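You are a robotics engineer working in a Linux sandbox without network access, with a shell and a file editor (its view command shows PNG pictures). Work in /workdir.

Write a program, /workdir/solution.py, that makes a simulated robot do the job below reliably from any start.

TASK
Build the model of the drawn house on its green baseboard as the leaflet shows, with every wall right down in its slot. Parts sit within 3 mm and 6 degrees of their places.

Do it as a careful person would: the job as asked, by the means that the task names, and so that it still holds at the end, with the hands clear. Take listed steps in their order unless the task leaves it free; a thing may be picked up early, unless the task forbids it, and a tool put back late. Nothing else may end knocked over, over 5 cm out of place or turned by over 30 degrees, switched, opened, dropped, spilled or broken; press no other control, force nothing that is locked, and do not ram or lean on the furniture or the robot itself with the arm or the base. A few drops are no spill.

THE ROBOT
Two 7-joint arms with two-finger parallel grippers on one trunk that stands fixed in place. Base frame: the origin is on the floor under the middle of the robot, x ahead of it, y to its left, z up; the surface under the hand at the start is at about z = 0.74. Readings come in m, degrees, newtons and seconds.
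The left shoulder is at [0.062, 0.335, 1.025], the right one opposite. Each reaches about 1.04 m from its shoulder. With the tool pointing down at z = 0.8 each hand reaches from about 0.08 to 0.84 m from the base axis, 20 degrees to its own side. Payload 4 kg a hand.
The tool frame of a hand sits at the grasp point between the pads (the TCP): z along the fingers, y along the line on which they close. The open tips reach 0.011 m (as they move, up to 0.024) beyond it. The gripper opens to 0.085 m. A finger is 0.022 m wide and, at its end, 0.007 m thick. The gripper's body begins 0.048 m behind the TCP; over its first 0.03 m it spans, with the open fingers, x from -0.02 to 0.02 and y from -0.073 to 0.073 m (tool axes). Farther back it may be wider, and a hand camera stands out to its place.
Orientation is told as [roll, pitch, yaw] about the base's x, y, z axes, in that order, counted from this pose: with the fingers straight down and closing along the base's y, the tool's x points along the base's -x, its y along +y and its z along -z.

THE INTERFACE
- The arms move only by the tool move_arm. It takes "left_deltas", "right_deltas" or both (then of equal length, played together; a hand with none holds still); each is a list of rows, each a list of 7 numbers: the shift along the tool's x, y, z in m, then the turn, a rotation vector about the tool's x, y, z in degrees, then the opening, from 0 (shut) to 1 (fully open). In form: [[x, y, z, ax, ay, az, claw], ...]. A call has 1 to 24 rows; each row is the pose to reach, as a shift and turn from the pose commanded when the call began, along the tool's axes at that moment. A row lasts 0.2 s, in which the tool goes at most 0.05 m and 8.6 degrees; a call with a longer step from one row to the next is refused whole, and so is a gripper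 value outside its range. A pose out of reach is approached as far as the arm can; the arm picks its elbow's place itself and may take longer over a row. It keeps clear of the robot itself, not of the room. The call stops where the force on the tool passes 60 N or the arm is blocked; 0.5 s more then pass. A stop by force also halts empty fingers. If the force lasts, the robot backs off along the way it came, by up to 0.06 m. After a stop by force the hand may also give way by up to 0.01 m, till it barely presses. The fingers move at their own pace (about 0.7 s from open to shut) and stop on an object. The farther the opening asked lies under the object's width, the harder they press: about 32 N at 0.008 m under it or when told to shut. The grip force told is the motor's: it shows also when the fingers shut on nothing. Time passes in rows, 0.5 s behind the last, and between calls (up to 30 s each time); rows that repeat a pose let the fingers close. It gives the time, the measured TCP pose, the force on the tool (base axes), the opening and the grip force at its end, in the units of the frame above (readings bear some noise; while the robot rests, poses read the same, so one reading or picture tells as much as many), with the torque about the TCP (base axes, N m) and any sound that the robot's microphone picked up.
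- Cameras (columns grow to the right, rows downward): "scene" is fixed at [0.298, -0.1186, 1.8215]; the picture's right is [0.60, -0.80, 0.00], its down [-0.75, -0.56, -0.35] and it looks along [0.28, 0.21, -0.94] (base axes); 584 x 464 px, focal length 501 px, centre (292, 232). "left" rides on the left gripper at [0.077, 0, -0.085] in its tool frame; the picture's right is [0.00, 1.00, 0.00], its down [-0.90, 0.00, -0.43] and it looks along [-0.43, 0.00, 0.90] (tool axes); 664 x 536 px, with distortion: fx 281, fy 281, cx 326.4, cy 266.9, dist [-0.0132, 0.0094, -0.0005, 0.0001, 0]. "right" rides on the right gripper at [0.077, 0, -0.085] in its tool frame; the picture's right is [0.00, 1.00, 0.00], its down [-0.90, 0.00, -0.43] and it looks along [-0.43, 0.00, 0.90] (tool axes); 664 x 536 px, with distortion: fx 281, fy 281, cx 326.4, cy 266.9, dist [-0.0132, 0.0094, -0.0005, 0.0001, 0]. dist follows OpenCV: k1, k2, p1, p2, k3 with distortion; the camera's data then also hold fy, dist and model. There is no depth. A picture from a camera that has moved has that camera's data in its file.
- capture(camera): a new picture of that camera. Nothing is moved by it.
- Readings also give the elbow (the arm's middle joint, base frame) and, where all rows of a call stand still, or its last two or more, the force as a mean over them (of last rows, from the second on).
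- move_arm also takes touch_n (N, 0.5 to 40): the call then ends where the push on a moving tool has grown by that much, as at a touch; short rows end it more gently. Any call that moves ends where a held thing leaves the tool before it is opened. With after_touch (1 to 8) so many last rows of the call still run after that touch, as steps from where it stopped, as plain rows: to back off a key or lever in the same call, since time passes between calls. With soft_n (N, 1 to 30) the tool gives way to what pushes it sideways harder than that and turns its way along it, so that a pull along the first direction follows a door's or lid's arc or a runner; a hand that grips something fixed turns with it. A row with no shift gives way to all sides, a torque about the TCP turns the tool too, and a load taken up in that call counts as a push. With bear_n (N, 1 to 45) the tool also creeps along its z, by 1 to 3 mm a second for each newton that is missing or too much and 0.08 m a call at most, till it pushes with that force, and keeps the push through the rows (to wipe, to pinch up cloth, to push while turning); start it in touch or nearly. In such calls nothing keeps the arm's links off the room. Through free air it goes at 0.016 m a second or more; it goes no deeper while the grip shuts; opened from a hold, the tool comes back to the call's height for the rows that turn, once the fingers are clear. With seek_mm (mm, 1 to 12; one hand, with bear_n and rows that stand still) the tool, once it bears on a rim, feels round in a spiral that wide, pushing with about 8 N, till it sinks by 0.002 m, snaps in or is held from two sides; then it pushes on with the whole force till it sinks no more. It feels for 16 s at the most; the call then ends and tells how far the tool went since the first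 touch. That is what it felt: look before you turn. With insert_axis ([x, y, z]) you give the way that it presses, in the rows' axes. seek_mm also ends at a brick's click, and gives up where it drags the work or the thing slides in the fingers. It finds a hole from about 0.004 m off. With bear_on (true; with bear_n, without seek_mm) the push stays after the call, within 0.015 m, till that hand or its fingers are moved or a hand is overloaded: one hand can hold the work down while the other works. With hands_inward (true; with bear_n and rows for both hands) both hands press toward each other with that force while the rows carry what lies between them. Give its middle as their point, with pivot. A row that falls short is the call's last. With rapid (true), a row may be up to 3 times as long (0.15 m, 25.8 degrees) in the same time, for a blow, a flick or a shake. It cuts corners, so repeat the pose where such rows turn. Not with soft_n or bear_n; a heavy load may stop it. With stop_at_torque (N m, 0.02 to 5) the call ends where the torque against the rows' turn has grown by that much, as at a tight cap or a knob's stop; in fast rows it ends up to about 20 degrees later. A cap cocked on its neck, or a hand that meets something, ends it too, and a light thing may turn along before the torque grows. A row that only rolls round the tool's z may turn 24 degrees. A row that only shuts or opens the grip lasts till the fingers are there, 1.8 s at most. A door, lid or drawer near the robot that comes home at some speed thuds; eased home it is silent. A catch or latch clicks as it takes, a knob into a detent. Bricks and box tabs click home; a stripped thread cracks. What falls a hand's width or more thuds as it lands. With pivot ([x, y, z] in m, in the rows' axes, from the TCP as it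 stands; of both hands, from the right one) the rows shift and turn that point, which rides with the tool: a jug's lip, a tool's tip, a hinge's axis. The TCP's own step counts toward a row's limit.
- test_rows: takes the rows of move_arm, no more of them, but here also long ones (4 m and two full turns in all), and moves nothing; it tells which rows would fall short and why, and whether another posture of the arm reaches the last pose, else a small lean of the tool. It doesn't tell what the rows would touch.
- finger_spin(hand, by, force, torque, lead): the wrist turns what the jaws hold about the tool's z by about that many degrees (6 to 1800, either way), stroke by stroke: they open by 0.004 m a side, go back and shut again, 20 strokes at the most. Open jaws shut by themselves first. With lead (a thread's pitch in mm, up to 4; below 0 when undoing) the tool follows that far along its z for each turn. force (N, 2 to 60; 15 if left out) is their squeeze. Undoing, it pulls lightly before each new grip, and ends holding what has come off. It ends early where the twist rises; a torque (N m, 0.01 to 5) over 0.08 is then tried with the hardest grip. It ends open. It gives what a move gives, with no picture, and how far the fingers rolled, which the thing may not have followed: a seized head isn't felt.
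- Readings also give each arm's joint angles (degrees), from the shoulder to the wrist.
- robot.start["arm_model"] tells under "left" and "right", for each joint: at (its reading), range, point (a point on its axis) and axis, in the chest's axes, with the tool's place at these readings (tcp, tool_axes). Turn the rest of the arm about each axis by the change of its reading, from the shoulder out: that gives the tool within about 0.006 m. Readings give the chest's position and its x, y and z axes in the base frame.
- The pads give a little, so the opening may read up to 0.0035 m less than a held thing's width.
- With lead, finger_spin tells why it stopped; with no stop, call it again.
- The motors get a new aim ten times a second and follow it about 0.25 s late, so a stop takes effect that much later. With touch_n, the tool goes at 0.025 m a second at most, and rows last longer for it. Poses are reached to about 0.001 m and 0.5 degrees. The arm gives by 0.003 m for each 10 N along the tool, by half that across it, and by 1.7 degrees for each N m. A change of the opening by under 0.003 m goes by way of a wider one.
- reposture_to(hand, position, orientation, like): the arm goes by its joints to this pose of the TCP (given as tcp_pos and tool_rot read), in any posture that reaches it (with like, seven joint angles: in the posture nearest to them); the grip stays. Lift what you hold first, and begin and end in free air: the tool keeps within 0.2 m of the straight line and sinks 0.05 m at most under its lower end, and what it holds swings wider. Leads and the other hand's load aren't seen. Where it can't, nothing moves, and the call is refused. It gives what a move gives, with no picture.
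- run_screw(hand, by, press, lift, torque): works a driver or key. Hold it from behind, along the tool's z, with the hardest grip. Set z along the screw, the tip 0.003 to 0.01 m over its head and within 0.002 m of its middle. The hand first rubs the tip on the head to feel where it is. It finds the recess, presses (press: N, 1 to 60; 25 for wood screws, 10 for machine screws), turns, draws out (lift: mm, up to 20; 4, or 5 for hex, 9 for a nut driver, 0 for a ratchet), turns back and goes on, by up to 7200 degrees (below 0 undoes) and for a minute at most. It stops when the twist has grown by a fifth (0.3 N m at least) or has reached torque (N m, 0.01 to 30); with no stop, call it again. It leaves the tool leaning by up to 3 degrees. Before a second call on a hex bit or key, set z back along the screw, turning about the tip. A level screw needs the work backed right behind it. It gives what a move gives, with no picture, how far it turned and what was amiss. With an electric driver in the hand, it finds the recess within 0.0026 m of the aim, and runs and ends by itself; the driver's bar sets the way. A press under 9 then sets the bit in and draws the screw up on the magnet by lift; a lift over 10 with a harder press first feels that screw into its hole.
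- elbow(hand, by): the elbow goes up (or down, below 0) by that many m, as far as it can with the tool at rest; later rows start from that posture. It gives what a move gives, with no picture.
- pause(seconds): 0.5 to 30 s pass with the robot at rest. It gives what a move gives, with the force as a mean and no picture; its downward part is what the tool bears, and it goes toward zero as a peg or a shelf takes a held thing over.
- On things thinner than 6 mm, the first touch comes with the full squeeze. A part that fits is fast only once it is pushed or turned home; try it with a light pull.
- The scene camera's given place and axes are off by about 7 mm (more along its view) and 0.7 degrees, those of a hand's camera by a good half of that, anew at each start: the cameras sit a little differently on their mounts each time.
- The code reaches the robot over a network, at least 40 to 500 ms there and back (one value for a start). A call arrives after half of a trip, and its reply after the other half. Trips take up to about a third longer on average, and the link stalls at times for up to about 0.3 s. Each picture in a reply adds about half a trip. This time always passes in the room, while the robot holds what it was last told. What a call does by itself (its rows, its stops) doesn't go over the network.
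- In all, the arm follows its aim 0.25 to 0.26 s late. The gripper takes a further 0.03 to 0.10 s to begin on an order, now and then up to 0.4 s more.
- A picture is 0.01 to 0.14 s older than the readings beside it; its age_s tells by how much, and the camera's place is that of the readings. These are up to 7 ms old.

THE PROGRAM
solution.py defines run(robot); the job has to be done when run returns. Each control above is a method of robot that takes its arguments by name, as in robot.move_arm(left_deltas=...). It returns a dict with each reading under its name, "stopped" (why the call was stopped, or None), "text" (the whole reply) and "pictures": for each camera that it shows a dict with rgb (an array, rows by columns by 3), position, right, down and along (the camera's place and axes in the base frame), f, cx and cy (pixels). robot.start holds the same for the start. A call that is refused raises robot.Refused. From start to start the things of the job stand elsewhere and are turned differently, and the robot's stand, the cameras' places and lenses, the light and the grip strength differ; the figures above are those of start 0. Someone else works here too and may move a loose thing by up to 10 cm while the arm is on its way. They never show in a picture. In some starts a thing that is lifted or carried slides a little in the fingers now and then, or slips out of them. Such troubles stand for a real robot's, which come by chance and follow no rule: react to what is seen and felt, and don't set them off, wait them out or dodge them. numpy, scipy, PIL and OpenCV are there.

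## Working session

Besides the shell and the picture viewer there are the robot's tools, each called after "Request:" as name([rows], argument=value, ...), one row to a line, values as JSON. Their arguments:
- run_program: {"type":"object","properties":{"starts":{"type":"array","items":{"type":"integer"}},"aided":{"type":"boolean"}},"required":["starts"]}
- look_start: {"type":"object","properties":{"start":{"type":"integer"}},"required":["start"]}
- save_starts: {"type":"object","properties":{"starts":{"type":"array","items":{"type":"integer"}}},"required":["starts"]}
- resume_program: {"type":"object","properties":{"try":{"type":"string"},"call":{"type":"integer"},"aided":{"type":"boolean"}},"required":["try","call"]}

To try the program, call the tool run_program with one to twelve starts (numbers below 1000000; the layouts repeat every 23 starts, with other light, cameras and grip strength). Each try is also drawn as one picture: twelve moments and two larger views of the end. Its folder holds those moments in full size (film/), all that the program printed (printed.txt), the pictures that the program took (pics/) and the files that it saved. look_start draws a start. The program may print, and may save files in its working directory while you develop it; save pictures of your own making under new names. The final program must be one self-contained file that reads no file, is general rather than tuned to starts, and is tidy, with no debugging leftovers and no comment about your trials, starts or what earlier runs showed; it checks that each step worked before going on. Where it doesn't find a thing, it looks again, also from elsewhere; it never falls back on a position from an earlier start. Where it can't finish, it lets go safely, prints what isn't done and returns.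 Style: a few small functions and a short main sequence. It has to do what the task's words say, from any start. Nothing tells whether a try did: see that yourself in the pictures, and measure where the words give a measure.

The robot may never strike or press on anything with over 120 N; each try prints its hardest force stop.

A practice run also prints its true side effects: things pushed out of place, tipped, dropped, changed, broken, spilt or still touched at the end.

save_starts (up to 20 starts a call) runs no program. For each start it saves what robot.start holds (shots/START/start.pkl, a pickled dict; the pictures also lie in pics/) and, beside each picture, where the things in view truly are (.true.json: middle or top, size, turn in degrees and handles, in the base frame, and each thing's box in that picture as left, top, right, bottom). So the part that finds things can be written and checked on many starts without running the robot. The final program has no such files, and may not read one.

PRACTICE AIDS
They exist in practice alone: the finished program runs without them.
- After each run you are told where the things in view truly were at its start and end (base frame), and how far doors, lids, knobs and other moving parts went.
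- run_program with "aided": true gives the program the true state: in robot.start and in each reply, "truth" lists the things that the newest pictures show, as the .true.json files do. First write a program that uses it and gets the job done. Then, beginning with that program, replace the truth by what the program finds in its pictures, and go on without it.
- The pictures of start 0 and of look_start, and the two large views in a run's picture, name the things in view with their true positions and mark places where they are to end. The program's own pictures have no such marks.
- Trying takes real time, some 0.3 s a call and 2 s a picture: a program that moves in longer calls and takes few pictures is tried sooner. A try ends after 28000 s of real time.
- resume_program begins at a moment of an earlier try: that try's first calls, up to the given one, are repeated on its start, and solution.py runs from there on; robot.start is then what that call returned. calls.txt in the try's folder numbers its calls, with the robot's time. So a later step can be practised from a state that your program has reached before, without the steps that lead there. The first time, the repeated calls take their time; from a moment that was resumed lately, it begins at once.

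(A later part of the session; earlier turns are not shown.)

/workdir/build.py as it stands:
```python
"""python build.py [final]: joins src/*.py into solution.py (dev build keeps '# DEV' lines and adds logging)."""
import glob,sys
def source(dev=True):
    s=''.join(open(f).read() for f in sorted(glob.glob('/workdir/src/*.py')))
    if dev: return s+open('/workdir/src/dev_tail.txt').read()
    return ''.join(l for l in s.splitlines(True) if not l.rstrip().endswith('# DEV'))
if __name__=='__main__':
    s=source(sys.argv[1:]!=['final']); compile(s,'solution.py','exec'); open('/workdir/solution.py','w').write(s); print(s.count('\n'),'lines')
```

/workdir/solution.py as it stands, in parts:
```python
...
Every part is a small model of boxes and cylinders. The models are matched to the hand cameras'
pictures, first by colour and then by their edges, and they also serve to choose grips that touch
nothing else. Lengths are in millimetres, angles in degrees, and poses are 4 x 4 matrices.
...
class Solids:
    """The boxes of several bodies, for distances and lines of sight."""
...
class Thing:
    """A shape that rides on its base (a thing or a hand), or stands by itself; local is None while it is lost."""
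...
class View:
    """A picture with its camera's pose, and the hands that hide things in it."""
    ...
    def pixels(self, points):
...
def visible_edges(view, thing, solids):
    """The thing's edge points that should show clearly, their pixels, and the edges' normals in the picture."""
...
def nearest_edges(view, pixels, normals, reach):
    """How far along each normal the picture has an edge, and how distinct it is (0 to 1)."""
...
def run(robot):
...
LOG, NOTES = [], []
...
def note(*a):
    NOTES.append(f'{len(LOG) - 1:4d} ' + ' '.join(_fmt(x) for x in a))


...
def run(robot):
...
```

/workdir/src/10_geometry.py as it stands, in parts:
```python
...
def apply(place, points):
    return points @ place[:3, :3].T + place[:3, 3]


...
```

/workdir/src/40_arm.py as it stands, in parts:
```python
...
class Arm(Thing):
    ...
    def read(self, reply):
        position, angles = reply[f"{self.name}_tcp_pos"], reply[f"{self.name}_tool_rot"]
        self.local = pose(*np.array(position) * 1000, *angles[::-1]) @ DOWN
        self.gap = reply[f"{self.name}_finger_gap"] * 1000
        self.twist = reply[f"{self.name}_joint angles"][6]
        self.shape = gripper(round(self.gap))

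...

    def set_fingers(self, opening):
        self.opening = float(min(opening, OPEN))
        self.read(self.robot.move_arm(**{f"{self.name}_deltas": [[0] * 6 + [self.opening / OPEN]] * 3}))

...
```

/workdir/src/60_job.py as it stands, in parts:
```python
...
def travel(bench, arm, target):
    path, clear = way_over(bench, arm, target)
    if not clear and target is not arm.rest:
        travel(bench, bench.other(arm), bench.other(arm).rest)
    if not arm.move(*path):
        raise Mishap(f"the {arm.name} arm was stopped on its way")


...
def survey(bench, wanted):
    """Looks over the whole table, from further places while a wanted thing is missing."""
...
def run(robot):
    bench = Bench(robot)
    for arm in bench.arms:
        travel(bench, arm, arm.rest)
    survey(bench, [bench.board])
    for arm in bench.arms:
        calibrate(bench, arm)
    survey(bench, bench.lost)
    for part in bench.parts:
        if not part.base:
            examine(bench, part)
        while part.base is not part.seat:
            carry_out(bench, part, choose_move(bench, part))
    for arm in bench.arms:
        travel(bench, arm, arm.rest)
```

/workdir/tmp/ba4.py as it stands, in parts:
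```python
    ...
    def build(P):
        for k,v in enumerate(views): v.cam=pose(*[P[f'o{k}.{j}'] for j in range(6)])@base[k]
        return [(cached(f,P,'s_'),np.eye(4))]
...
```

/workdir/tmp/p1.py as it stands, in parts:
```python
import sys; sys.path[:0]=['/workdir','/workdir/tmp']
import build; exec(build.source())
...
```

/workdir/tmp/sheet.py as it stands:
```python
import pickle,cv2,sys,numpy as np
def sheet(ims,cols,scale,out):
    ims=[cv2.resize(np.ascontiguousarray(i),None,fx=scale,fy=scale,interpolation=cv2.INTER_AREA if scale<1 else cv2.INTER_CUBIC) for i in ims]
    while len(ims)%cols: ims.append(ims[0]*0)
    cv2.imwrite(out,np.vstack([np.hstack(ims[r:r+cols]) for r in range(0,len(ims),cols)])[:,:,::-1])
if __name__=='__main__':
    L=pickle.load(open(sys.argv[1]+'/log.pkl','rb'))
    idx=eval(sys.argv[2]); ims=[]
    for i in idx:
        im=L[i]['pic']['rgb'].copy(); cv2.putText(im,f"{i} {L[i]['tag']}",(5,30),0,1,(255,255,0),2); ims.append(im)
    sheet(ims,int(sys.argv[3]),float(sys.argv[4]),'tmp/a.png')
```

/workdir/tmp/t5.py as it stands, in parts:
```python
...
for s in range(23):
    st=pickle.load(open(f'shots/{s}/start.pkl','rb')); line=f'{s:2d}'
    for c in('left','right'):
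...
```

Request:
resume_program(try="008_start3", call=2)

```text
start 3: the program ran to its end; ended at 12 s after 2 calls; force stops 0; side effects: none; picture: runs/009_start3/film.png
truly, at the start (base frame, m): model baseboard middle [0.604, 0.045, 0.749], turned -96.0 degrees; arched door wall middle [0.61, 0.287, 0.777], turned -78.0 degrees; arched window wall middle [0.463, 0.257, 0.777], turned -78.0 degrees; tall glazed wall middle [0.512, 0.267, 0.777], turned -78.0 degrees; short plain wall middle [0.708, 0.307, 0.777], turned -78.0 degrees; long plain wall middle [0.536, 0.396, 0.777], turned -78.0 degrees; wing end wall middle [0.561, 0.277, 0.777], turned -78.0 degrees; wing back wall middle [0.585, 0.406, 0.777], turned -78.0 degrees; wing window wall middle [0.438, 0.376, 0.777], turned -78.0 degrees; short upper wall middle [0.683, 0.427, 0.774], turned -78.0 degrees; long upper wall middle [0.634, 0.417, 0.774], turned -78.0 degrees; low glazed wall middle [0.659, 0.297, 0.774], turned -78.0 degrees; long boarded wall middle [0.487, 0.386, 0.774], turned -78.0 degrees; porch column middle [0.471, 0.099, 0.777], turned -89.0 degrees; porch column middle [0.472, 0.049, 0.777], turned -89.0 degrees; model staircase middle [0.431, -0.053, 0.766], turned 26.0 degrees
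truly, at the end (base frame, m): model baseboard middle [0.604, 0.045, 0.749], turned -96.0 degrees; arched door wall middle [0.61, 0.287, 0.777], turned -78.0 degrees; arched window wall middle [0.463, 0.257, 0.777], turned -78.0 degrees; tall glazed wall middle [0.512, 0.267, 0.777], turned -78.0 degrees; short plain wall middle [0.708, 0.307, 0.777], turned -78.0 degrees; long plain wall middle [0.536, 0.396, 0.777], turned -78.0 degrees; wing end wall middle [0.561, 0.277, 0.777], turned -78.0 degrees; wing back wall middle [0.585, 0.406, 0.777], turned -78.0 degrees; wing window wall middle [0.438, 0.376, 0.777], turned -78.0 degrees; short upper wall middle [0.683, 0.427, 0.774], turned -78.0 degrees; long upper wall middle [0.634, 0.417, 0.774], turned -78.0 degrees; low glazed wall middle [0.659, 0.297, 0.774], turned -78.0 degrees; long boarded wall middle [0.487, 0.386, 0.774], turned -78.0 degrees; porch column middle [0.471, 0.099, 0.777], turned -89.0 degrees; porch column middle [0.472, 0.049, 0.777], turned -89.0 degrees; model staircase middle [0.431, -0.053, 0.766], turned 26.0 degrees
Traceback (most recent call last):
  File "solution.py", line 1075, in run
    _run(Logged(robot))
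    ~~~~^^^^^^^^^^^^^^^
  File "solution.py", line 1015, in run
    travel(bench, arm, arm.rest)
    ~~~~~~^^^^^^^^^^^^^^^^^^^^^^
  File "solution.py", line 821, in travel
    raise Mishap(f"the {arm.name} arm was stopped on its way")
<run_path>.Mishap: the right arm was stopped on its way

calls 3 pics 0 cpu 0
```

```bash
cd /workdir && d=$(ls -d runs/* | tail -1); echo $d; head -3 $d/notes.txt; python - $d <<'E'
import pickle,numpy as np,sys
L=pickle.load(open(sys.argv[1]+'/log.pkl','rb'))
for n,kw,r in L[:8]:
    if n!='capture': print(n,{k:len(v) for k,v in kw.items()},r['t'],[ (r[s+'_tcp_pos'],r[s+'_tool_rot'],r[s+'_joint angles']) for s in ('left','right')])
E
```

```text
runs/009_start3
   2    >> 11.80 right hand out of reach, approached as far as the arm can: row 12 (row 12: joint 6, 7 at its end (1 is at the shoulder); short by 0.011 m and 5.0 degrees) [-0.10 0.30 0.20]
   2 Traceback (most recent call last):
  File "solution.py", line 1075, in run
start {} 7.3 [([0.3496, 0.5304, 1.03], [-0.2, -0.1, 179.9], [-42.2, 7.8, -8.6, 101.3, 1.5, 71.0, 33.3]), ([0.5106, -0.1853, 1.0396], [0.0, 0.0, 0.0], [-10.3, 30.3, -47.6, 77.1, 22.1, 82.0, 143.7])]
move_arm {'left_deltas': 2} 8.6 [([0.3501, 0.5293, 1.03], [0.2, 0.0, 179.8], [-42.4, 7.9, -8.6, 101.2, 1.1, 71.1, 33.7]), ([0.5106, -0.1853, 1.0396], [0.0, 0.0, 0.0], [-10.3, 30.3, -47.6, 77.1, 22.1, 82.0, 143.7])]
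move_arm {'right_deltas': 24} 11.8 [([0.3501, 0.5292, 1.03], [0.2, 0.0, 179.8], [-42.4, 7.9, -8.6, 101.2, 1.1, 71.1, 33.7]), ([0.4519, -0.3116, 1.036], [-0.2, -0.1, 65.2], [-36.7, 66.9, -121.8, 93.0, 62.1, 117.5, 175.2])]
```

```bash
cd /workdir && python - <<'E'
import pickle
for s in (0,5):
  m=pickle.load(open(f'shots/{s}/start.pkl','rb'))['arm_model']
  for k in ('left','right'): print(m[k]['axis'][0],m[k]['axis'][6],m[k]['tool_axes'])
import sys; sys.path.insert(0,'/workdir/tmp'); from ed import *
sub('arm','self.twist = reply[f"{self.name}_joint angles"][6]','self.twist = reply[f"{self.name}_joint angles"][6] * self.outward')
sub('arm','''    def set_fingers(''','''    def raise_elbow(self):
        """Takes the posture that all later moves assume: elbow up, and the wrist in the middle of its range."""
        self.read(self.robot.reposture_to(hand=self.name, position=[0.46, 0.33 * self.outward, 1.03],
                                          orientation=[0, 0, 180], like=[0, 14, 0, 93, 0, 73, 0]))

    def set_fingers(''')
sub('job','''    for arm in bench.arms:
        travel(bench, arm, arm.rest)
    survey(''','''    for arm in bench.arms:
        arm.raise_elbow()
        note(LOG[-1][2][arm.name + '_joint angles'])  # DEV
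    survey(''')
E
python build.py
```

```text
[0.0, 0.0, -1.0] [0.0004, 0.0002, -1.0] [[-1.0, 0.0, -0.0004], [0.0, 1.0, 0.0002], [0.0004, 0.0002, -1.0]]
[0.0, 0.0, 1.0] [-0.0018, -0.0011, 1.0] [[-1.0, 0.0, -0.0018], [0.0, 1.0, 0.0011], [0.0018, 0.0011, -1.0]]
[0.0, 0.0, -1.0] [0.0013, -0.0004, -1.0] [[-1.0, -0.0011, -0.0013], [-0.0011, 1.0, -0.0004], [0.0013, -0.0004, -1.0]]
[0.0, 0.0, 1.0] [-0.0011, -0.0002, 1.0] [[-1.0, -0.0003, -0.0011], [-0.0003, 1.0, 0.0002], [0.0011, 0.0002, -1.0]]
1089 lines
```

Request:
run_program(starts=[3])

```text
start 3: the program ran to its end; ended at 192 s after 106 calls; force stops 0; side effects: hm stair is still touched; picture: runs/010_start3/film.png
truly, at the start (base frame, m): model baseboard middle [0.604, 0.045, 0.749], turned -96.0 degrees; arched door wall middle [0.61, 0.287, 0.777], turned -78.0 degrees; arched window wall middle [0.463, 0.257, 0.777], turned -78.0 degrees; tall glazed wall middle [0.512, 0.267, 0.777], turned -78.0 degrees; short plain wall middle [0.708, 0.307, 0.777], turned -78.0 degrees; long plain wall middle [0.536, 0.396, 0.777], turned -78.0 degrees; wing end wall middle [0.561, 0.277, 0.777], turned -78.0 degrees; wing back wall middle [0.585, 0.406, 0.777], turned -78.0 degrees; wing window wall middle [0.438, 0.376, 0.777], turned -78.0 degrees; short upper wall middle [0.683, 0.427, 0.774], turned -78.0 degrees; long upper wall middle [0.634, 0.417, 0.774], turned -78.0 degrees; low glazed wall middle [0.659, 0.297, 0.774], turned -78.0 degrees; long boarded wall middle [0.487, 0.386, 0.774], turned -78.0 degrees; porch column middle [0.471, 0.099, 0.777], turned -89.0 degrees; porch column middle [0.472, 0.049, 0.777], turned -89.0 degrees; model staircase middle [0.431, -0.053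, 0.766], turned 26.0 degrees
truly, at the end (base frame, m): model baseboard middle [0.604, 0.045, 0.749], turned -96.0 degrees; arched door wall middle [0.61, 0.287, 0.777], turned -78.0 degrees; arched window wall middle [0.463, 0.257, 0.777], turned -78.0 degrees; tall glazed wall middle [0.512, 0.267, 0.777], turned -78.0 degrees; short plain wall middle [0.708, 0.307, 0.777], turned -78.0 degrees; long plain wall middle [0.536, 0.396, 0.777], turned -78.0 degrees; wing end wall middle [0.561, 0.277, 0.777], turned -78.0 degrees; wing back wall middle [0.585, 0.406, 0.777], turned -78.0 degrees; wing window wall middle [0.438, 0.376, 0.777], turned -78.0 degrees; short upper wall middle [0.683, 0.427, 0.774], turned -78.0 degrees; long upper wall middle [0.634, 0.417, 0.774], turned -78.0 degrees; low glazed wall middle [0.659, 0.297, 0.774], turned -78.0 degrees; long boarded wall middle [0.487, 0.386, 0.774], turned -78.0 degrees; porch column middle [0.471, 0.099, 0.777], turned -89.0 degrees; porch column middle [0.472, 0.049, 0.777], turned -89.0 degrees; model staircase middle [0.622, -0.018, 0.793], turned -94.0 degrees
ution.py", line 1030, in run
    carry_out(bench, part, choose_move(bench, part))
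    ~~~~~~~~~^^^^^^^^^^^^^^^^^^^^^^^^^^^^^^^^^^^^^^^
  File "solution.py", line 1009, in carry_out
    lower(bench, move.arm, part, goal)
    ~~~~~^^^^^^^^^^^^^^^^^^^^^^^^^^^^^
  File "solution.py", line 996, in lower
    raise Mishap(f"the {part.name} does not go in")
<run_path>.Mishap: the staircase does not go in

calls 107 pics 51 cpu 30
```

```bash
cd /workdir; d=$(ls -d runs/* | tail -1); echo $d; wc -l $d/notes.txt; head -90 $d/notes.txt | cut -c1-220
```

```text
runs/010_start3
56 runs/010_start3/notes.txt
   1 [-2.00 14.10 -2.50 93.20 0.80 73.00 -0.70]
   2 [-2.30 13.80 -2.60 93.50 0.70 72.70 -0.60]
  10 recognise baseboard [0.72 0.61 0.54 0.43 0.20 0.20] [606.86 49.07 739.41 0.06 0.07 -95.92]
  20 calibrate left [4.48 2.78 1.89 -0.04 0.40 -0.10] [604.10 44.82 739.42 -0.10 0.04 -95.76] [0.99 0.90 1.00 0.99 0.94]
  31 calibrate right [-0.72 -0.09 -6.94 -0.11 -0.36 0.36] [603.95 45.16 739.39 -0.13 0.10 -95.76] [1.00 0.91 1.00 0.99 0.97]
  40 recognise wall rack [0.63 0.48] [573.41 341.38 739.71 0.00 -0.01 -78.37]
  40 recognise wing storey [0.77 0.66 0.46 0.44 0.41 0.33] [446.60 -371.31 740.00 -0.02 0.00 -93.72]
  40 recognise porch deck [0.85 0.50 0.40 0.29 0.12 0.12] [481.26 -187.48 739.84 -0.01 -0.04 -83.67]
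  40 recognise wing deck [0.74 0.66 0.41 0.37 0.28 0.10] [678.74 -215.77 739.81 -0.03 0.01 31.97]
  40 recognise main roof [0.92 0.92 0.88 0.88 0.16 0.16] [683.64 -370.11 740.00 -0.00 0.01 54.29]
  40 recognise wing roof [0.83 0.83 0.77 0.77 0.49 0.49] [548.61 -364.44 739.98 0.01 -0.01 77.17]
  40 recognise column holder [0.68 0.68 0.67 0.67 0.58 0.58] [471.81 74.34 739.99 -0.02 -0.01 90.51]
  40 recognise staircase [0.61 0.60 0.54 0.53 0.52 0.50] [431.54 -52.91 740.09 -0.02 0.01 26.65]
  44 recognise staircase [0.67 0.63 0.62 0.62 0.52 0.26] [431.53 -52.86 739.98 -0.01 0.01 26.17]
  44 plan staircase left w 16 final True cost 0.19 lean 0.01 [621.63 -18.94 749.36 -0.13 0.10 -95.76]
  47 confirm staircase 0.80 [429.94 -53.84 740.02 0.00 -0.01 26.23]
  49 at grip [-0.40 0.13 -0.77 0.10 -0.11 -0.17]
  50 gap 16.10
  55 measure [3.19 -0.10 81.14 -0.42 -3.17 -0.44] slip [4.28 -0.05 -0.77 -0.20 -3.11 -0.11] [0.80 0.98 0.45 0.95] [604.05 45.24 -95.76]
  55 confirm baseboard 0.96 [604.05 45.24 739.21 -0.12 0.11 -95.76]
  59 measure [-1.60 0.85 18.13 -0.08 1.12 -0.23] slip [-1.11 -0.06 1.16 -0.23 0.73 -0.17] [0.90 0.96 0.77 0.93] [604.14 45.19 -95.77]
  62 measure [-0.14 0.54 10.69 0.26 -0.77 0.01] slip [0.97 0.10 -1.63 0.10 -0.60 -0.22] [0.84 0.97 0.60 0.93] [604.26 45.17 -95.79]
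  65 measure [0.68 -0.37 10.70 -0.10 0.06 -0.17] slip [0.18 0.11 0.09 0.11 -0.02 -0.14] [0.85 0.96 0.59 0.93] [604.24 45.39 -95.78]
  68 measure [0.68 -0.20 10.91 -0.13 0.03 -0.31] slip [0.03 0.02 0.05 -0.03 -0.01 -0.15] [0.85 0.96 0.60 0.93] [604.21 45.38 -95.78]
  70    >> 156.90 stopped in row 9 (left hand): touch [-0.20 -0.10 0.40]
  70 down [0.55 -0.20 6.91 0.11 -0.01 -0.12]
  73 measure [1.54 0.18 20.10 -0.07 -0.27 -0.24] slip [0.64 -0.17 0.61 -0.25 -0.16 -0.05] [0.82 0.96 0.50 0.94] [604.29 45.28 -95.74]
  76 measure [0.13 -0.02 11.46 -0.07 -0.31 -0.28] slip [0.38 0.02 0.28 0.02 -0.06 -0.06] [0.80 0.95 0.50 0.94] [604.32 45.24 -95.76]
  77    >> 164.70 stopped in row 10 (left hand): touch [-0.90 -0.90 0.80]
  77 down [0.22 -0.08 7.82 -0.01 -0.12 0.24]
  80 measure [-0.45 -0.12 18.98 -0.07 -0.10 0.21] slip [-0.41 0.00 -0.43 -0.04 0.06 -0.02] [0.81 0.97 0.50 0.94] [604.21 45.32 -95.77]
  83 measure [-0.06 1.16 11.85 0.57 0.08 0.18] slip [-0.05 0.20 -0.07 0.28 -0.02 -0.03] [0.78 0.96 0.51 0.94] [604.32 45.36 -95.77]
  86 measure [-0.09 -0.29 11.07 0.12 0.38 -0.37] slip [0.24 0.20 0.27 0.24 -0.00 -0.04] [0.79 0.95 0.45 0.93] [604.23 45.36 -95.77]
  89 measure [0.48 -0.34 11.16 -0.02 -0.32 0.12] slip [0.07 0.11 0.05 0.14 -0.02 -0.03] [0.78 0.96 0.48 0.93] [604.22 45.34 -95.77]
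  91    >> 176.80 stopped in row 9 (left hand): touch [0.30 -0.10 0.50]
  91 down [0.00 -0.03 6.78 -0.10 0.18 0.17]
  94 measure [-0.44 -0.18 19.19 -0.09 0.21 0.16] slip [-0.32 0.03 -0.14 0.05 0.05 0.01] [0.76 0.97 0.51 0.93] [604.00 45.32 -95.79]
  97 measure [2.99 -0.58 11.70 0.23 -3.39 -0.42] slip [2.71 0.24 0.14 0.34 -3.53 -0.09] [0.71 0.97 0.47 0.92] [604.08 45.31 -95.80]
 100 measure [1.95 0.25 10.31 0.32 -1.88 -0.16] slip [1.73 -0.04 -0.12 -0.14 -1.57 -0.24] [0.70 0.95 0.45 0.93] [604.07 45.28 -95.82]
 103 measure [-4.41 0.00 12.03 -0.33 4.35 -0.28] slip [-4.33 -0.21 0.88 -0.30 4.05 -0.15] [0.75 0.94 0.51 0.92] [604.10 45.22 -95.81]
 105    >> 189.60 stopped in row 9 (left hand): touch [-0.50 1.10 0.40]
 105 down [-0.05 0.19 6.45 0.05 -0.00 0.01]
 106 Traceback (most recent call last):
  File "solution.py", line 1081, in run
    _run(Logged(robot))
    ~~~~^^^^^^^^^^^^^^^
  File "solution.py", line 1030, in run
    carry_out(bench, part, choose_move(bench, part))
    ~~~~~~~~~^^^^^^^^^^^^^^^^^^^^^^^^^^^^^^^^^^^^^^^
  File "solution.py", line 1009, in carry_out
    lower(bench, move.arm, part, goal)
    ~~~~~^^^^^^^^^^^^^^^^^^^^^^^^^^^^^
  File "solution.py", line 996, in lower
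    raise Mishap(f"the {part.name} does not go in")
<run_path>.Mishap: the staircase does not go in
```

```bash
cd /workdir && cat > tmp/rp.py <<'E'
"""Replay a logged run offline: exec this, then replay(run, upto) -> FITS list of snapshots."""
import sys,os; sys.path[:0]=['/workdir','/workdir/tmp']
import build,glob,copy
from sheet import sheet
def rundir(n): return glob.glob(f'/workdir/runs/{int(n):03d}_*')[0]
class Done(BaseException): pass
class Replay:
    class Refused(Exception): pass
    def __init__(s,d,upto):
        import pickle; s.d=d; s.L=pickle.load(open(d+'/log.pkl','rb')); s.i=0; s.start=s.L[0][2]; s.upto=upto
        caps=[i for i,l in enumerate(s.L) if l[0]=='capture']; fs=sorted(glob.glob(d+'/pics/*.png'),key=lambda f:int(os.path.basename(f).split('_')[0]))
        s.files=dict(zip(caps,fs[len(fs)-len(caps):]))
    def __getattr__(s,name):
        def call(**kw):
            import cv2
            s.i+=1
            if s.i>=len(s.L) or s.i>s.upto: raise Done
            n,k,r=s.L[s.i]
            if n!=name or (n=='capture' and k!=kw): print('DIVERGED at',s.i,n,name); raise Done
            for c,p in r['pictures'].items(): p['rgb']=cv2.imread(s.files[s.i])[:,:,::-1].copy()
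            return r
        return call
def load(n=None):
    exec(open(rundir(n)+'/solution.py').read() if n else build.source(),globals())
FITS=[]
def replay(n,upto=9999,keep=0):
    global fit
    f0=fit
    def spy(views,things,loose,*a,**k):
        pre={t.name:t.pose for t in loose}; cams=[v.pose for v in views]
        r=f0(views,things,loose,*a,**k)
        if len(LOG)-1>=keep: FITS.append(dict(i=len(LOG)-1,views=[(v.picture,v.pose,v.hands) for v in views],cams=cams,things=[Thing(t.name,t.shape,None,t.pose) for t in things],pre=pre,loose={t.name:x for t,x in loose.items()},bases={t.name:t.base and t.base.name for t in things}))
        return r
    fit=spy
    try: run(Replay(rundir(n),upto))
    except Done: pass
    fit=f0
def draw(v,things,centre=None,half=80,size=480,dots=True):
    if centre is None: x0=y0=0; sc=1; W,H=664,536
    else: c=v.pixels(centre); x0,y0=c-half; sc=size/2/half; W=H=size
    im=cv2.warpAffine(v.picture['rgb'],np.array([[sc,0,-x0*sc],[0,sc,-y0*sc]],'f8'),(W,H),flags=cv2.INTER_CUBIC)
    S=Solids(things+v.hands)
    for t in things if dots else []:
        _,px,n=visible_edges(v,t,S)[:3]; o,w=nearest_edges(v,px,n,2)
        for u,a,b in zip(px,o,w): cv2.circle(im,tuple(((u-[x0,y0])*sc*16).astype(int)),14 if sc>1 else 8,(0,255,0) if b>.2 and abs(a)<.8 else (255,0,0),-1,cv2.LINE_AA,4)
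    return im
def show(idx,name=None,half=60,cols=4,both=True,scale=1):
    ims=[]
    for i in idx:
        f=[f for f in FITS if f['i']==i][-1]; c=next((t.middle for t in f['things'] if t.name==name),None)
        for a in f['views']:
            for dots in ((0,1) if both else (1,)):
                im=draw(View(*a),f['things'],c,half,dots=dots); cv2.putText(im,str(i),(5,25),0,.8,(255,255,0),2); ims.append(im)
    sheet(ims,cols,scale,'/workdir/tmp/a.png')
E
OMP_NUM_THREADS=1 python - <<'E'
exec(open('/workdir/tmp/rp.py').read())
load(10); replay(10,104,45); show([47,47,68,103],'staircase',70)
E
```

```text
calls 105 pics 51 cpu 41
```

View /workdir/tmp/a.png

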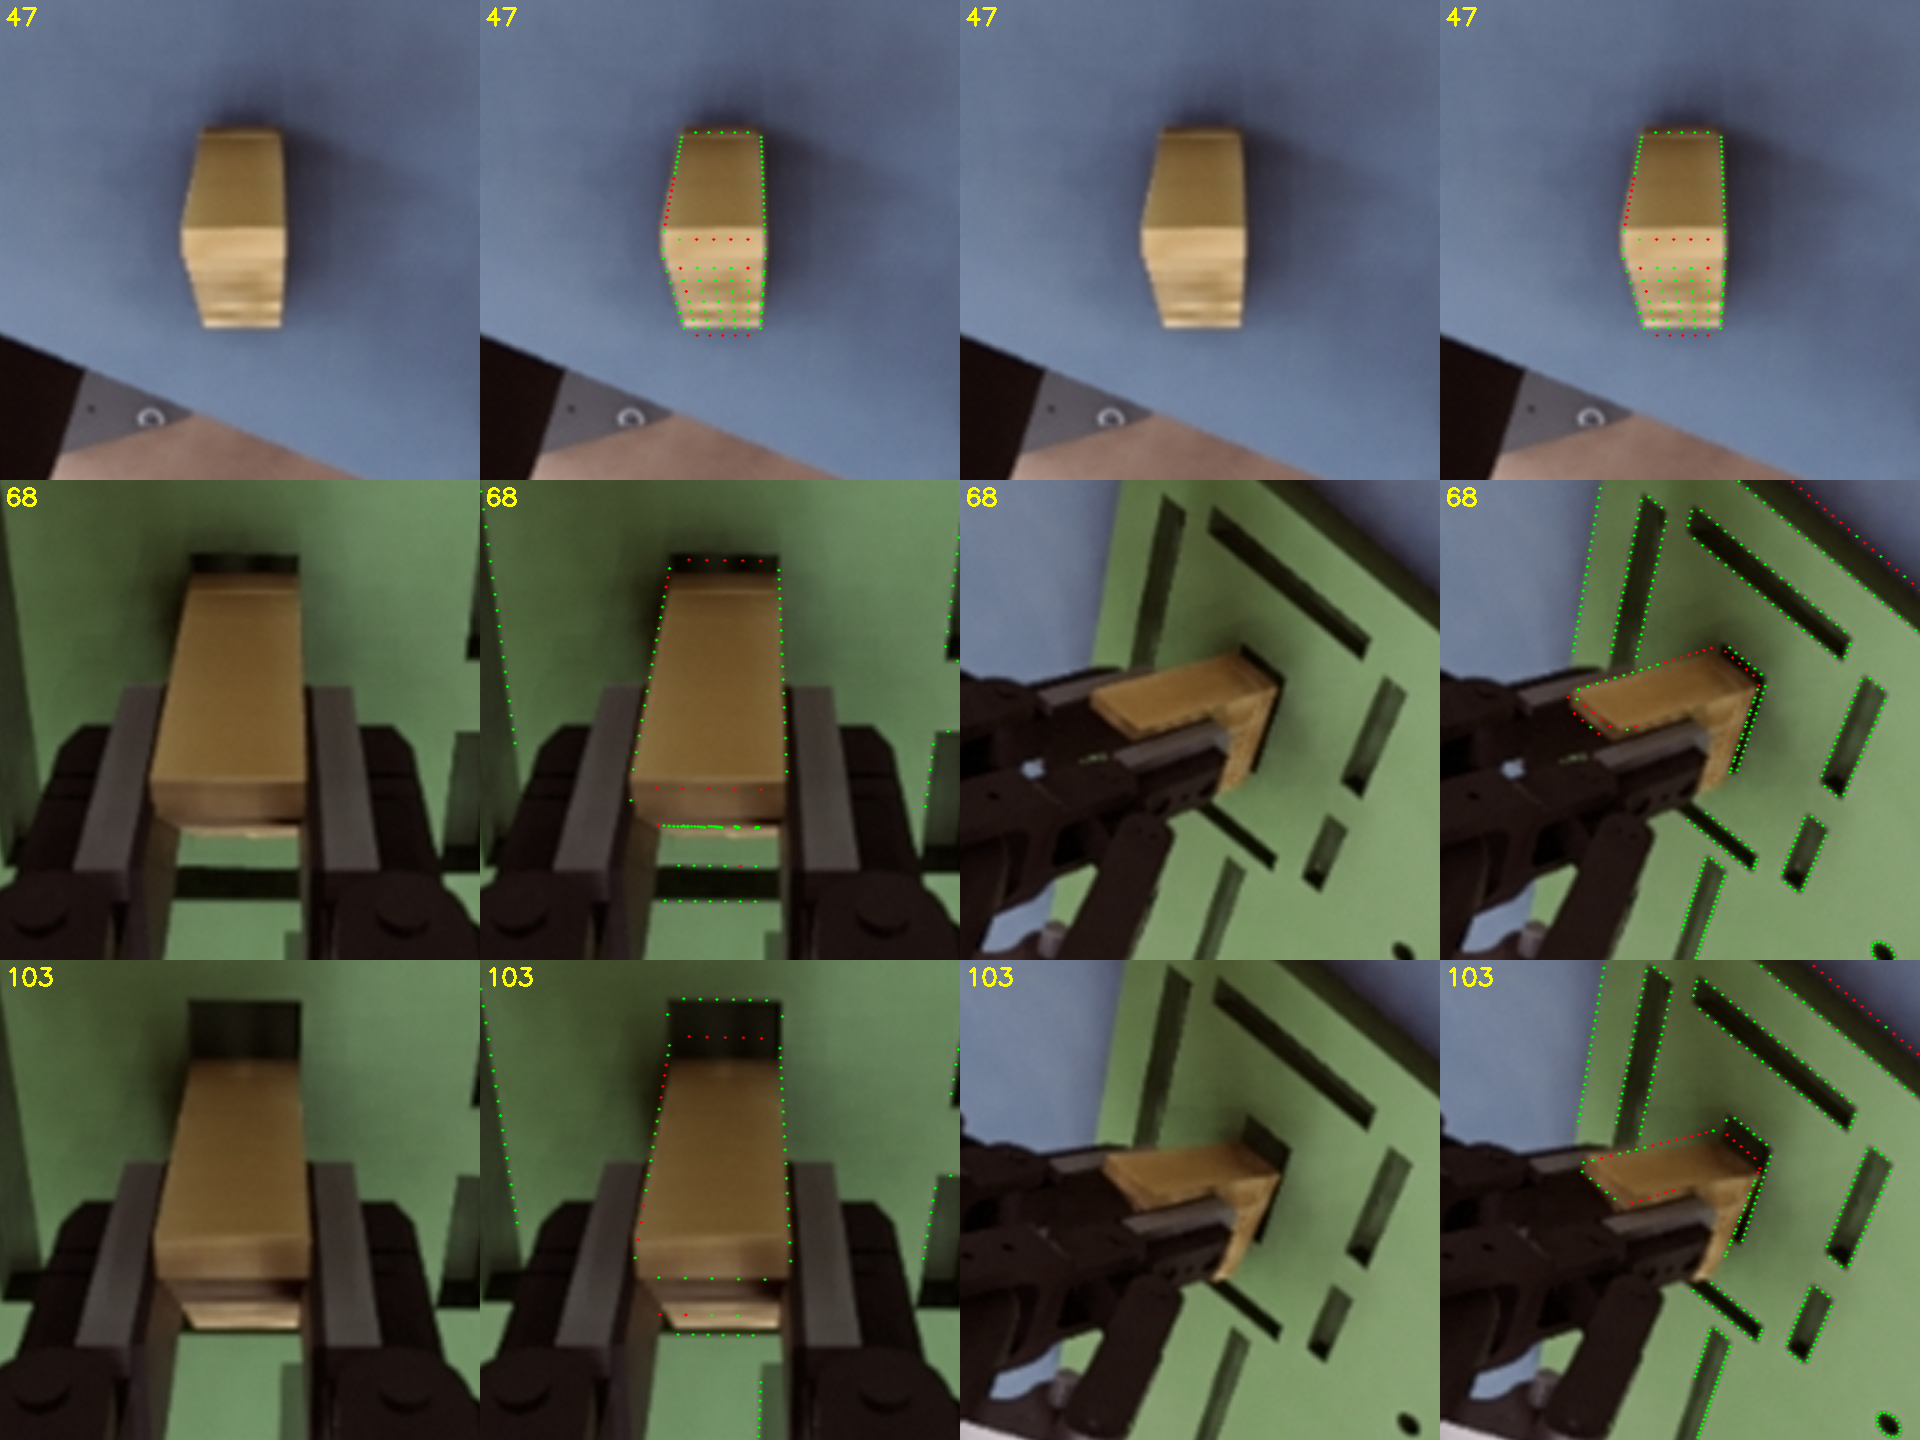

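```bash
cd /workdir && cat tmp/t4.log | cut -c1-260 | tail -20; OMP_NUM_THREADS=1 python - <<'E'
exec(open('/workdir/tmp/rp.py').read())
load(10); replay(10,104,41)
pickle.dump([dict(i=f['i'],views=[(p,c,[(h.shape is not None and round(2*(h.shape.pieces[-4].centre[1]-3.5)),h.pose) for h in H]) for (p,_,H),c in zip(f['views'],f['cams'])],things={t.name:t.pose for t in f['things']},pre=f['pre']) for f in FITS],open('tmp/f10.pkl','wb'))
def rect(v,T,o,a,b,ra,rb):
    A,B=np.meshgrid(np.arange(-ra,ra,.125),np.arange(-rb,rb,.125))
    P=apply(T,np.array(o)+A[...,None]*a+B[...,None]*b)
    im=cv2.remap(v.picture['rgb'],v.pixels(P).astype('f4'),None,cv2.INTER_CUBIC)
    m=((A%5==0)&(B%5==0)).astype('u1'); im[cv2.dilate(m,np.ones((2,2)))>0]=(255,0,0); return im
f=[f for f in FITS if f['i']==47][0]; T=f['pre']['staircase']; ims=[]
for f in [[f for f in FITS if f['i']==44][0],f]:
    for (p,_,H),c in zip(f['views'],f['cams']):
        v=View(p,c,H); e=apply(inv(T),v.eye); print(e)
        ims.append(rect(v,T,(0,8*np.sign(e[1]),25),X,-Z,30,35) if abs(e[1])>30 else rect(v,T,(20,0,25),Y,-Z,30,35))
f=[f for f in FITS if f['i']==55][0]; T=f['pre']['staircase']
for (p,_,H),c in zip(f['views'],f['cams']):
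        v=View(p,c,H); e=apply(inv(T),v.eye); print(e)
        ims.append(rect(v,T,(0,8*np.sign(e[1]),25),X,-Z,30,35) if abs(e[1])>30 else rect(v,T,(20,0,25),Y,-Z,30,35))
sheet(ims,5,.8,'tmp/a.png')
E
```

```text
3: baba 0.87*0.99v1(0.10) wara 0.56*0.95v0(0.00) pode 0.88*1.00v1(0.19) wist 0.87*1.00v1(0.30) wide 0.86*0.95v1(0.15) maro 0.66*0.92v1(0.00) wiro 0.78*0.87v1(0.20) coho 0.71*0.95v0(0.20) stst 0.78*0.83v0(0.19) 27
4: baba 0.86*0.98v2(0.12) wara 0.54*0.97v2(0.00) pode 0.87*0.98v1(0.16) wist 0.86*1.00v1(0.30) wide 0.87*0.93v0(0.16) maro 0.71*1.00v1(0.00) wiro 0.74*0.85v1(0.33) coho 0.70*0.98v2(0.18) stst 0.74*0.94v1(0.00) 28
5: baba 0.91*1.00v2(0.24) wara 0.56*0.99v2(0.00) pode 0.86*1.00v1(0.18) wist 0.88*0.97v1(0.32) wide 0.87*1.00v2(0.00) maro 0.63*0.86v2(0.17) wiro 0.73*0.77v1(0.21) coho 0.72*0.95v0(0.14) stst 0.67*1.00v2(0.31) 37
6: baba 0.84*1.00v2(0.14) wara 0.58*0.98v2(0.00) pode 0.88*0.99v1(0.00) wist 0.77*0.93v1(0.41) wide 0.85*1.00v2(0.00) maro 0.72*0.99v1(0.00) wiro 0.77*0.93v1(0.20) coho 0.66*0.98v1(0.12) stst 0.69*0.94v1(0.00) 39
7: baba 0.89*1.00v2(0.11) wara 0.55*0.98v2(0.00) pode 0.84*0.97v1(0.00) wist 0.89*0.96v1(0.40) wide 0.85*1.00v2(0.23) maro 0.85*1.00v2(0.00) wiro 0.73*0.92v2(0.20) coho 0.72*0.96v0(0.00) stst 0.69*0.96v2(0.00) 38
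8: baba 0.89*1.00v2(0.15) wara 0.47*0.92v0(0.00) pode 0.88*1.00v1(0.18) wist 0.88*0.99v1(0.38) wide 0.89*1.00v2(0.26) maro 0.88*1.00v2(0.00) wiro 0.72*0.82v1(0.22) coho 0.73*0.97v0(0.14) stst 0.67*1.00v2(0.00) 36
9: baba 0.75*0.98v1(0.16) wara 0.47*0.96v2(0.00) pode 0.86*0.98v1(0.17) wist 0.89*0.88v1(0.56) wide 0.84*0.99v2(0.23) maro 0.88*1.00v2(0.00) wiro 0.74*0.98v2(0.23) coho 0.74*0.98v1(0.05) stst 0.58*0.95v2(0.16) 35
10: baba 0.68*0.97v2(0.15) wara 0.45*0.98v2(0.00) pode 0.81*0.94v1(0.00) wist 0.81*1.00v2(0.44) wide 0.87*1.00v2(0.24) maro 0.89*0.86v2(0.00) wiro 0.76*0.97v2(0.24) coho 0.75*0.96v0(0.14) stst 0.73*0.87v0(0.29) 28
11: baba 0.83*0.99v1(0.12) wara 0.55*1.00v2(0.00) pode 0.78*0.99v1(0.25) wist 0.91*1.00v1(0.46) wide 0.88*0.97v1(0.20) maro 0.87*1.00v2(0.00) wiro 0.78*1.00v2(0.20) coho 0.72*0.99v2(0.15) stst 0.64*1.00v2(0.00) 38
12: baba 0.93*1.00v2(0.11) wara 0.45*0.97v2(0.00) pode 0.87*1.00v1(0.00) wist 0.81*0.98v1(0.41) wide 0.87*1.00v2(0.25) maro 0.85*1.00v2(0.00) wiro 0.78*0.96v2(0.20) coho 0.74*0.97v1(0.20) stst 0.73*1.00v1(0.00) 34
13: baba 0.73*0.92v0(0.17) wara 0.48*0.96v2(0.00) pode 0.85*0.96v1(0.17) wist 0.92*0.97v1(0.51) wide 0.84*1.00v2(0.12) maro 0.87*1.00v2(0.00) wiro 0.76*0.98v2(0.23) coho 0.73*0.95v0(0.12) stst 0.61*1.00v2(0.05) 38
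14: baba 0.83*0.97v0(0.21) wara 0.58*0.94v0(0.00) pode 0.85*0.97v1(0.20) wist 0.81*0.90v1(0.41) wide 0.83*1.00v2(0.18) maro 0.84*1.00v2(0.25) wiro 0.65*0.85v2(0.22) coho 0.78*0.94v0(0.15) stst 0.63*0.96v2(0.29) 33
15: baba 0.86*0.98v2(0.12) wara 0.55*0.97v2(0.00) pode 0.83*0.96v1(0.17) wist 0.87*0.86v1(0.30) maro 0.65*0.97v1(0.00) wiro 0.80*0.89v1(0.18) coho 0.65*0.95v2(0.00) stst 0.57*0.79v1(0.16) 18
16: baba 0.74*0.96v1(0.15) wara 0.53*0.97v0(0.00) pode 0.86*0.99v1(0.22) wist 0.88*0.95v1(0.53) wide 0.77*0.98v1(0.23) maro 0.89*1.00v2(0.00) wiro 0.78*0.91v2(0.11) coho 0.69*0.92v0(0.17) stst 0.73*0.91v1(0.00) 34
17: baba 0.80*0.95v1(0.15) wara 0.54*0.95v2(0.00) pode 0.87*0.98v1(0.25) wist 0.87*0.89v1(0.27) wide 0.75*0.98v1(0.00) maro 0.60*1.00v1(0.00) wiro 0.73*0.89v1(0.16) coho 0.73*0.96v0(0.13) stst 0.75*0.94v2(0.00) 19
18: baba 0.91*0.97v2(0.12) wara 0.64*0.97v2(0.00) pode 0.89*0.98v1(0.17) wist 0.78*1.00v1(0.36) wide 0.73*0.95v1(0.11) maro 0.75*1.00v1(0.00) wiro 0.80*0.84v1(0.17) coho 0.72*0.99v1(0.00) stst 0.73*0.78v1(0.00) 19
19: baba 0.68*0.95v0(0.15) wara 0.45*0.93v2(0.00) pode 0.80*0.96v1(0.16) wist 0.80*0.96v1(0.28) wide 0.26*0.91v1(0.00) maro 0.26*0.00v1(0.00) wiro 0.42*0.71v1(0.19) coho 0.74*0.98v1(0.13) stst 0.69*0.93v1(0.00) 20
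20: baba 0.90*1.00v2(0.13) wara 0.58*0.99v2(0.00) pode 0.84*0.97v1(0.24) wist 0.83*1.00v1(0.43) wide 0.84*1.00v2(0.22) maro 0.80*1.00v2(0.06) wiro 0.76*0.85v1(0.23) coho 0.78*0.98v1(0.00) stst 0.72*0.93v1(0.11) 29
21: baba 0.90*1.00v2(0.14) wara 0.55*0.97v0(0.00) pode 0.84*1.00v1(0.28) wist 0.87*0.93v1(0.46) wide 0.87*0.99v1(0.24) maro 0.36*0.89v1(0.24) wiro 0.83*0.85v1(0.26) coho 0.70*1.00v1(0.15) stst 0.74*0.92v1(0.28) 33
22: baba 0.90*1.00v2(0.14) wara 0.62*0.99v2(0.00) pode 0.87*0.98v1(0.25) wist 0.87*0.87v1(0.41) wide 0.83*1.00v2(0.00) maro 0.83*1.00v2(0.00) wiro 0.74*0.81v1(0.22) coho 0.77*0.99v1(0.00) stst 0.62*1.00v2(0.07) 32
calls 105 pics 51 cpu 39
[-29.8  118.07 275.93]
[-27.3  -84.83 274.17]
[ 81.09  -5.42 188.35]
[ 81.58  -4.48 131.81]
[ 216.2  -147.51  153.02]
```

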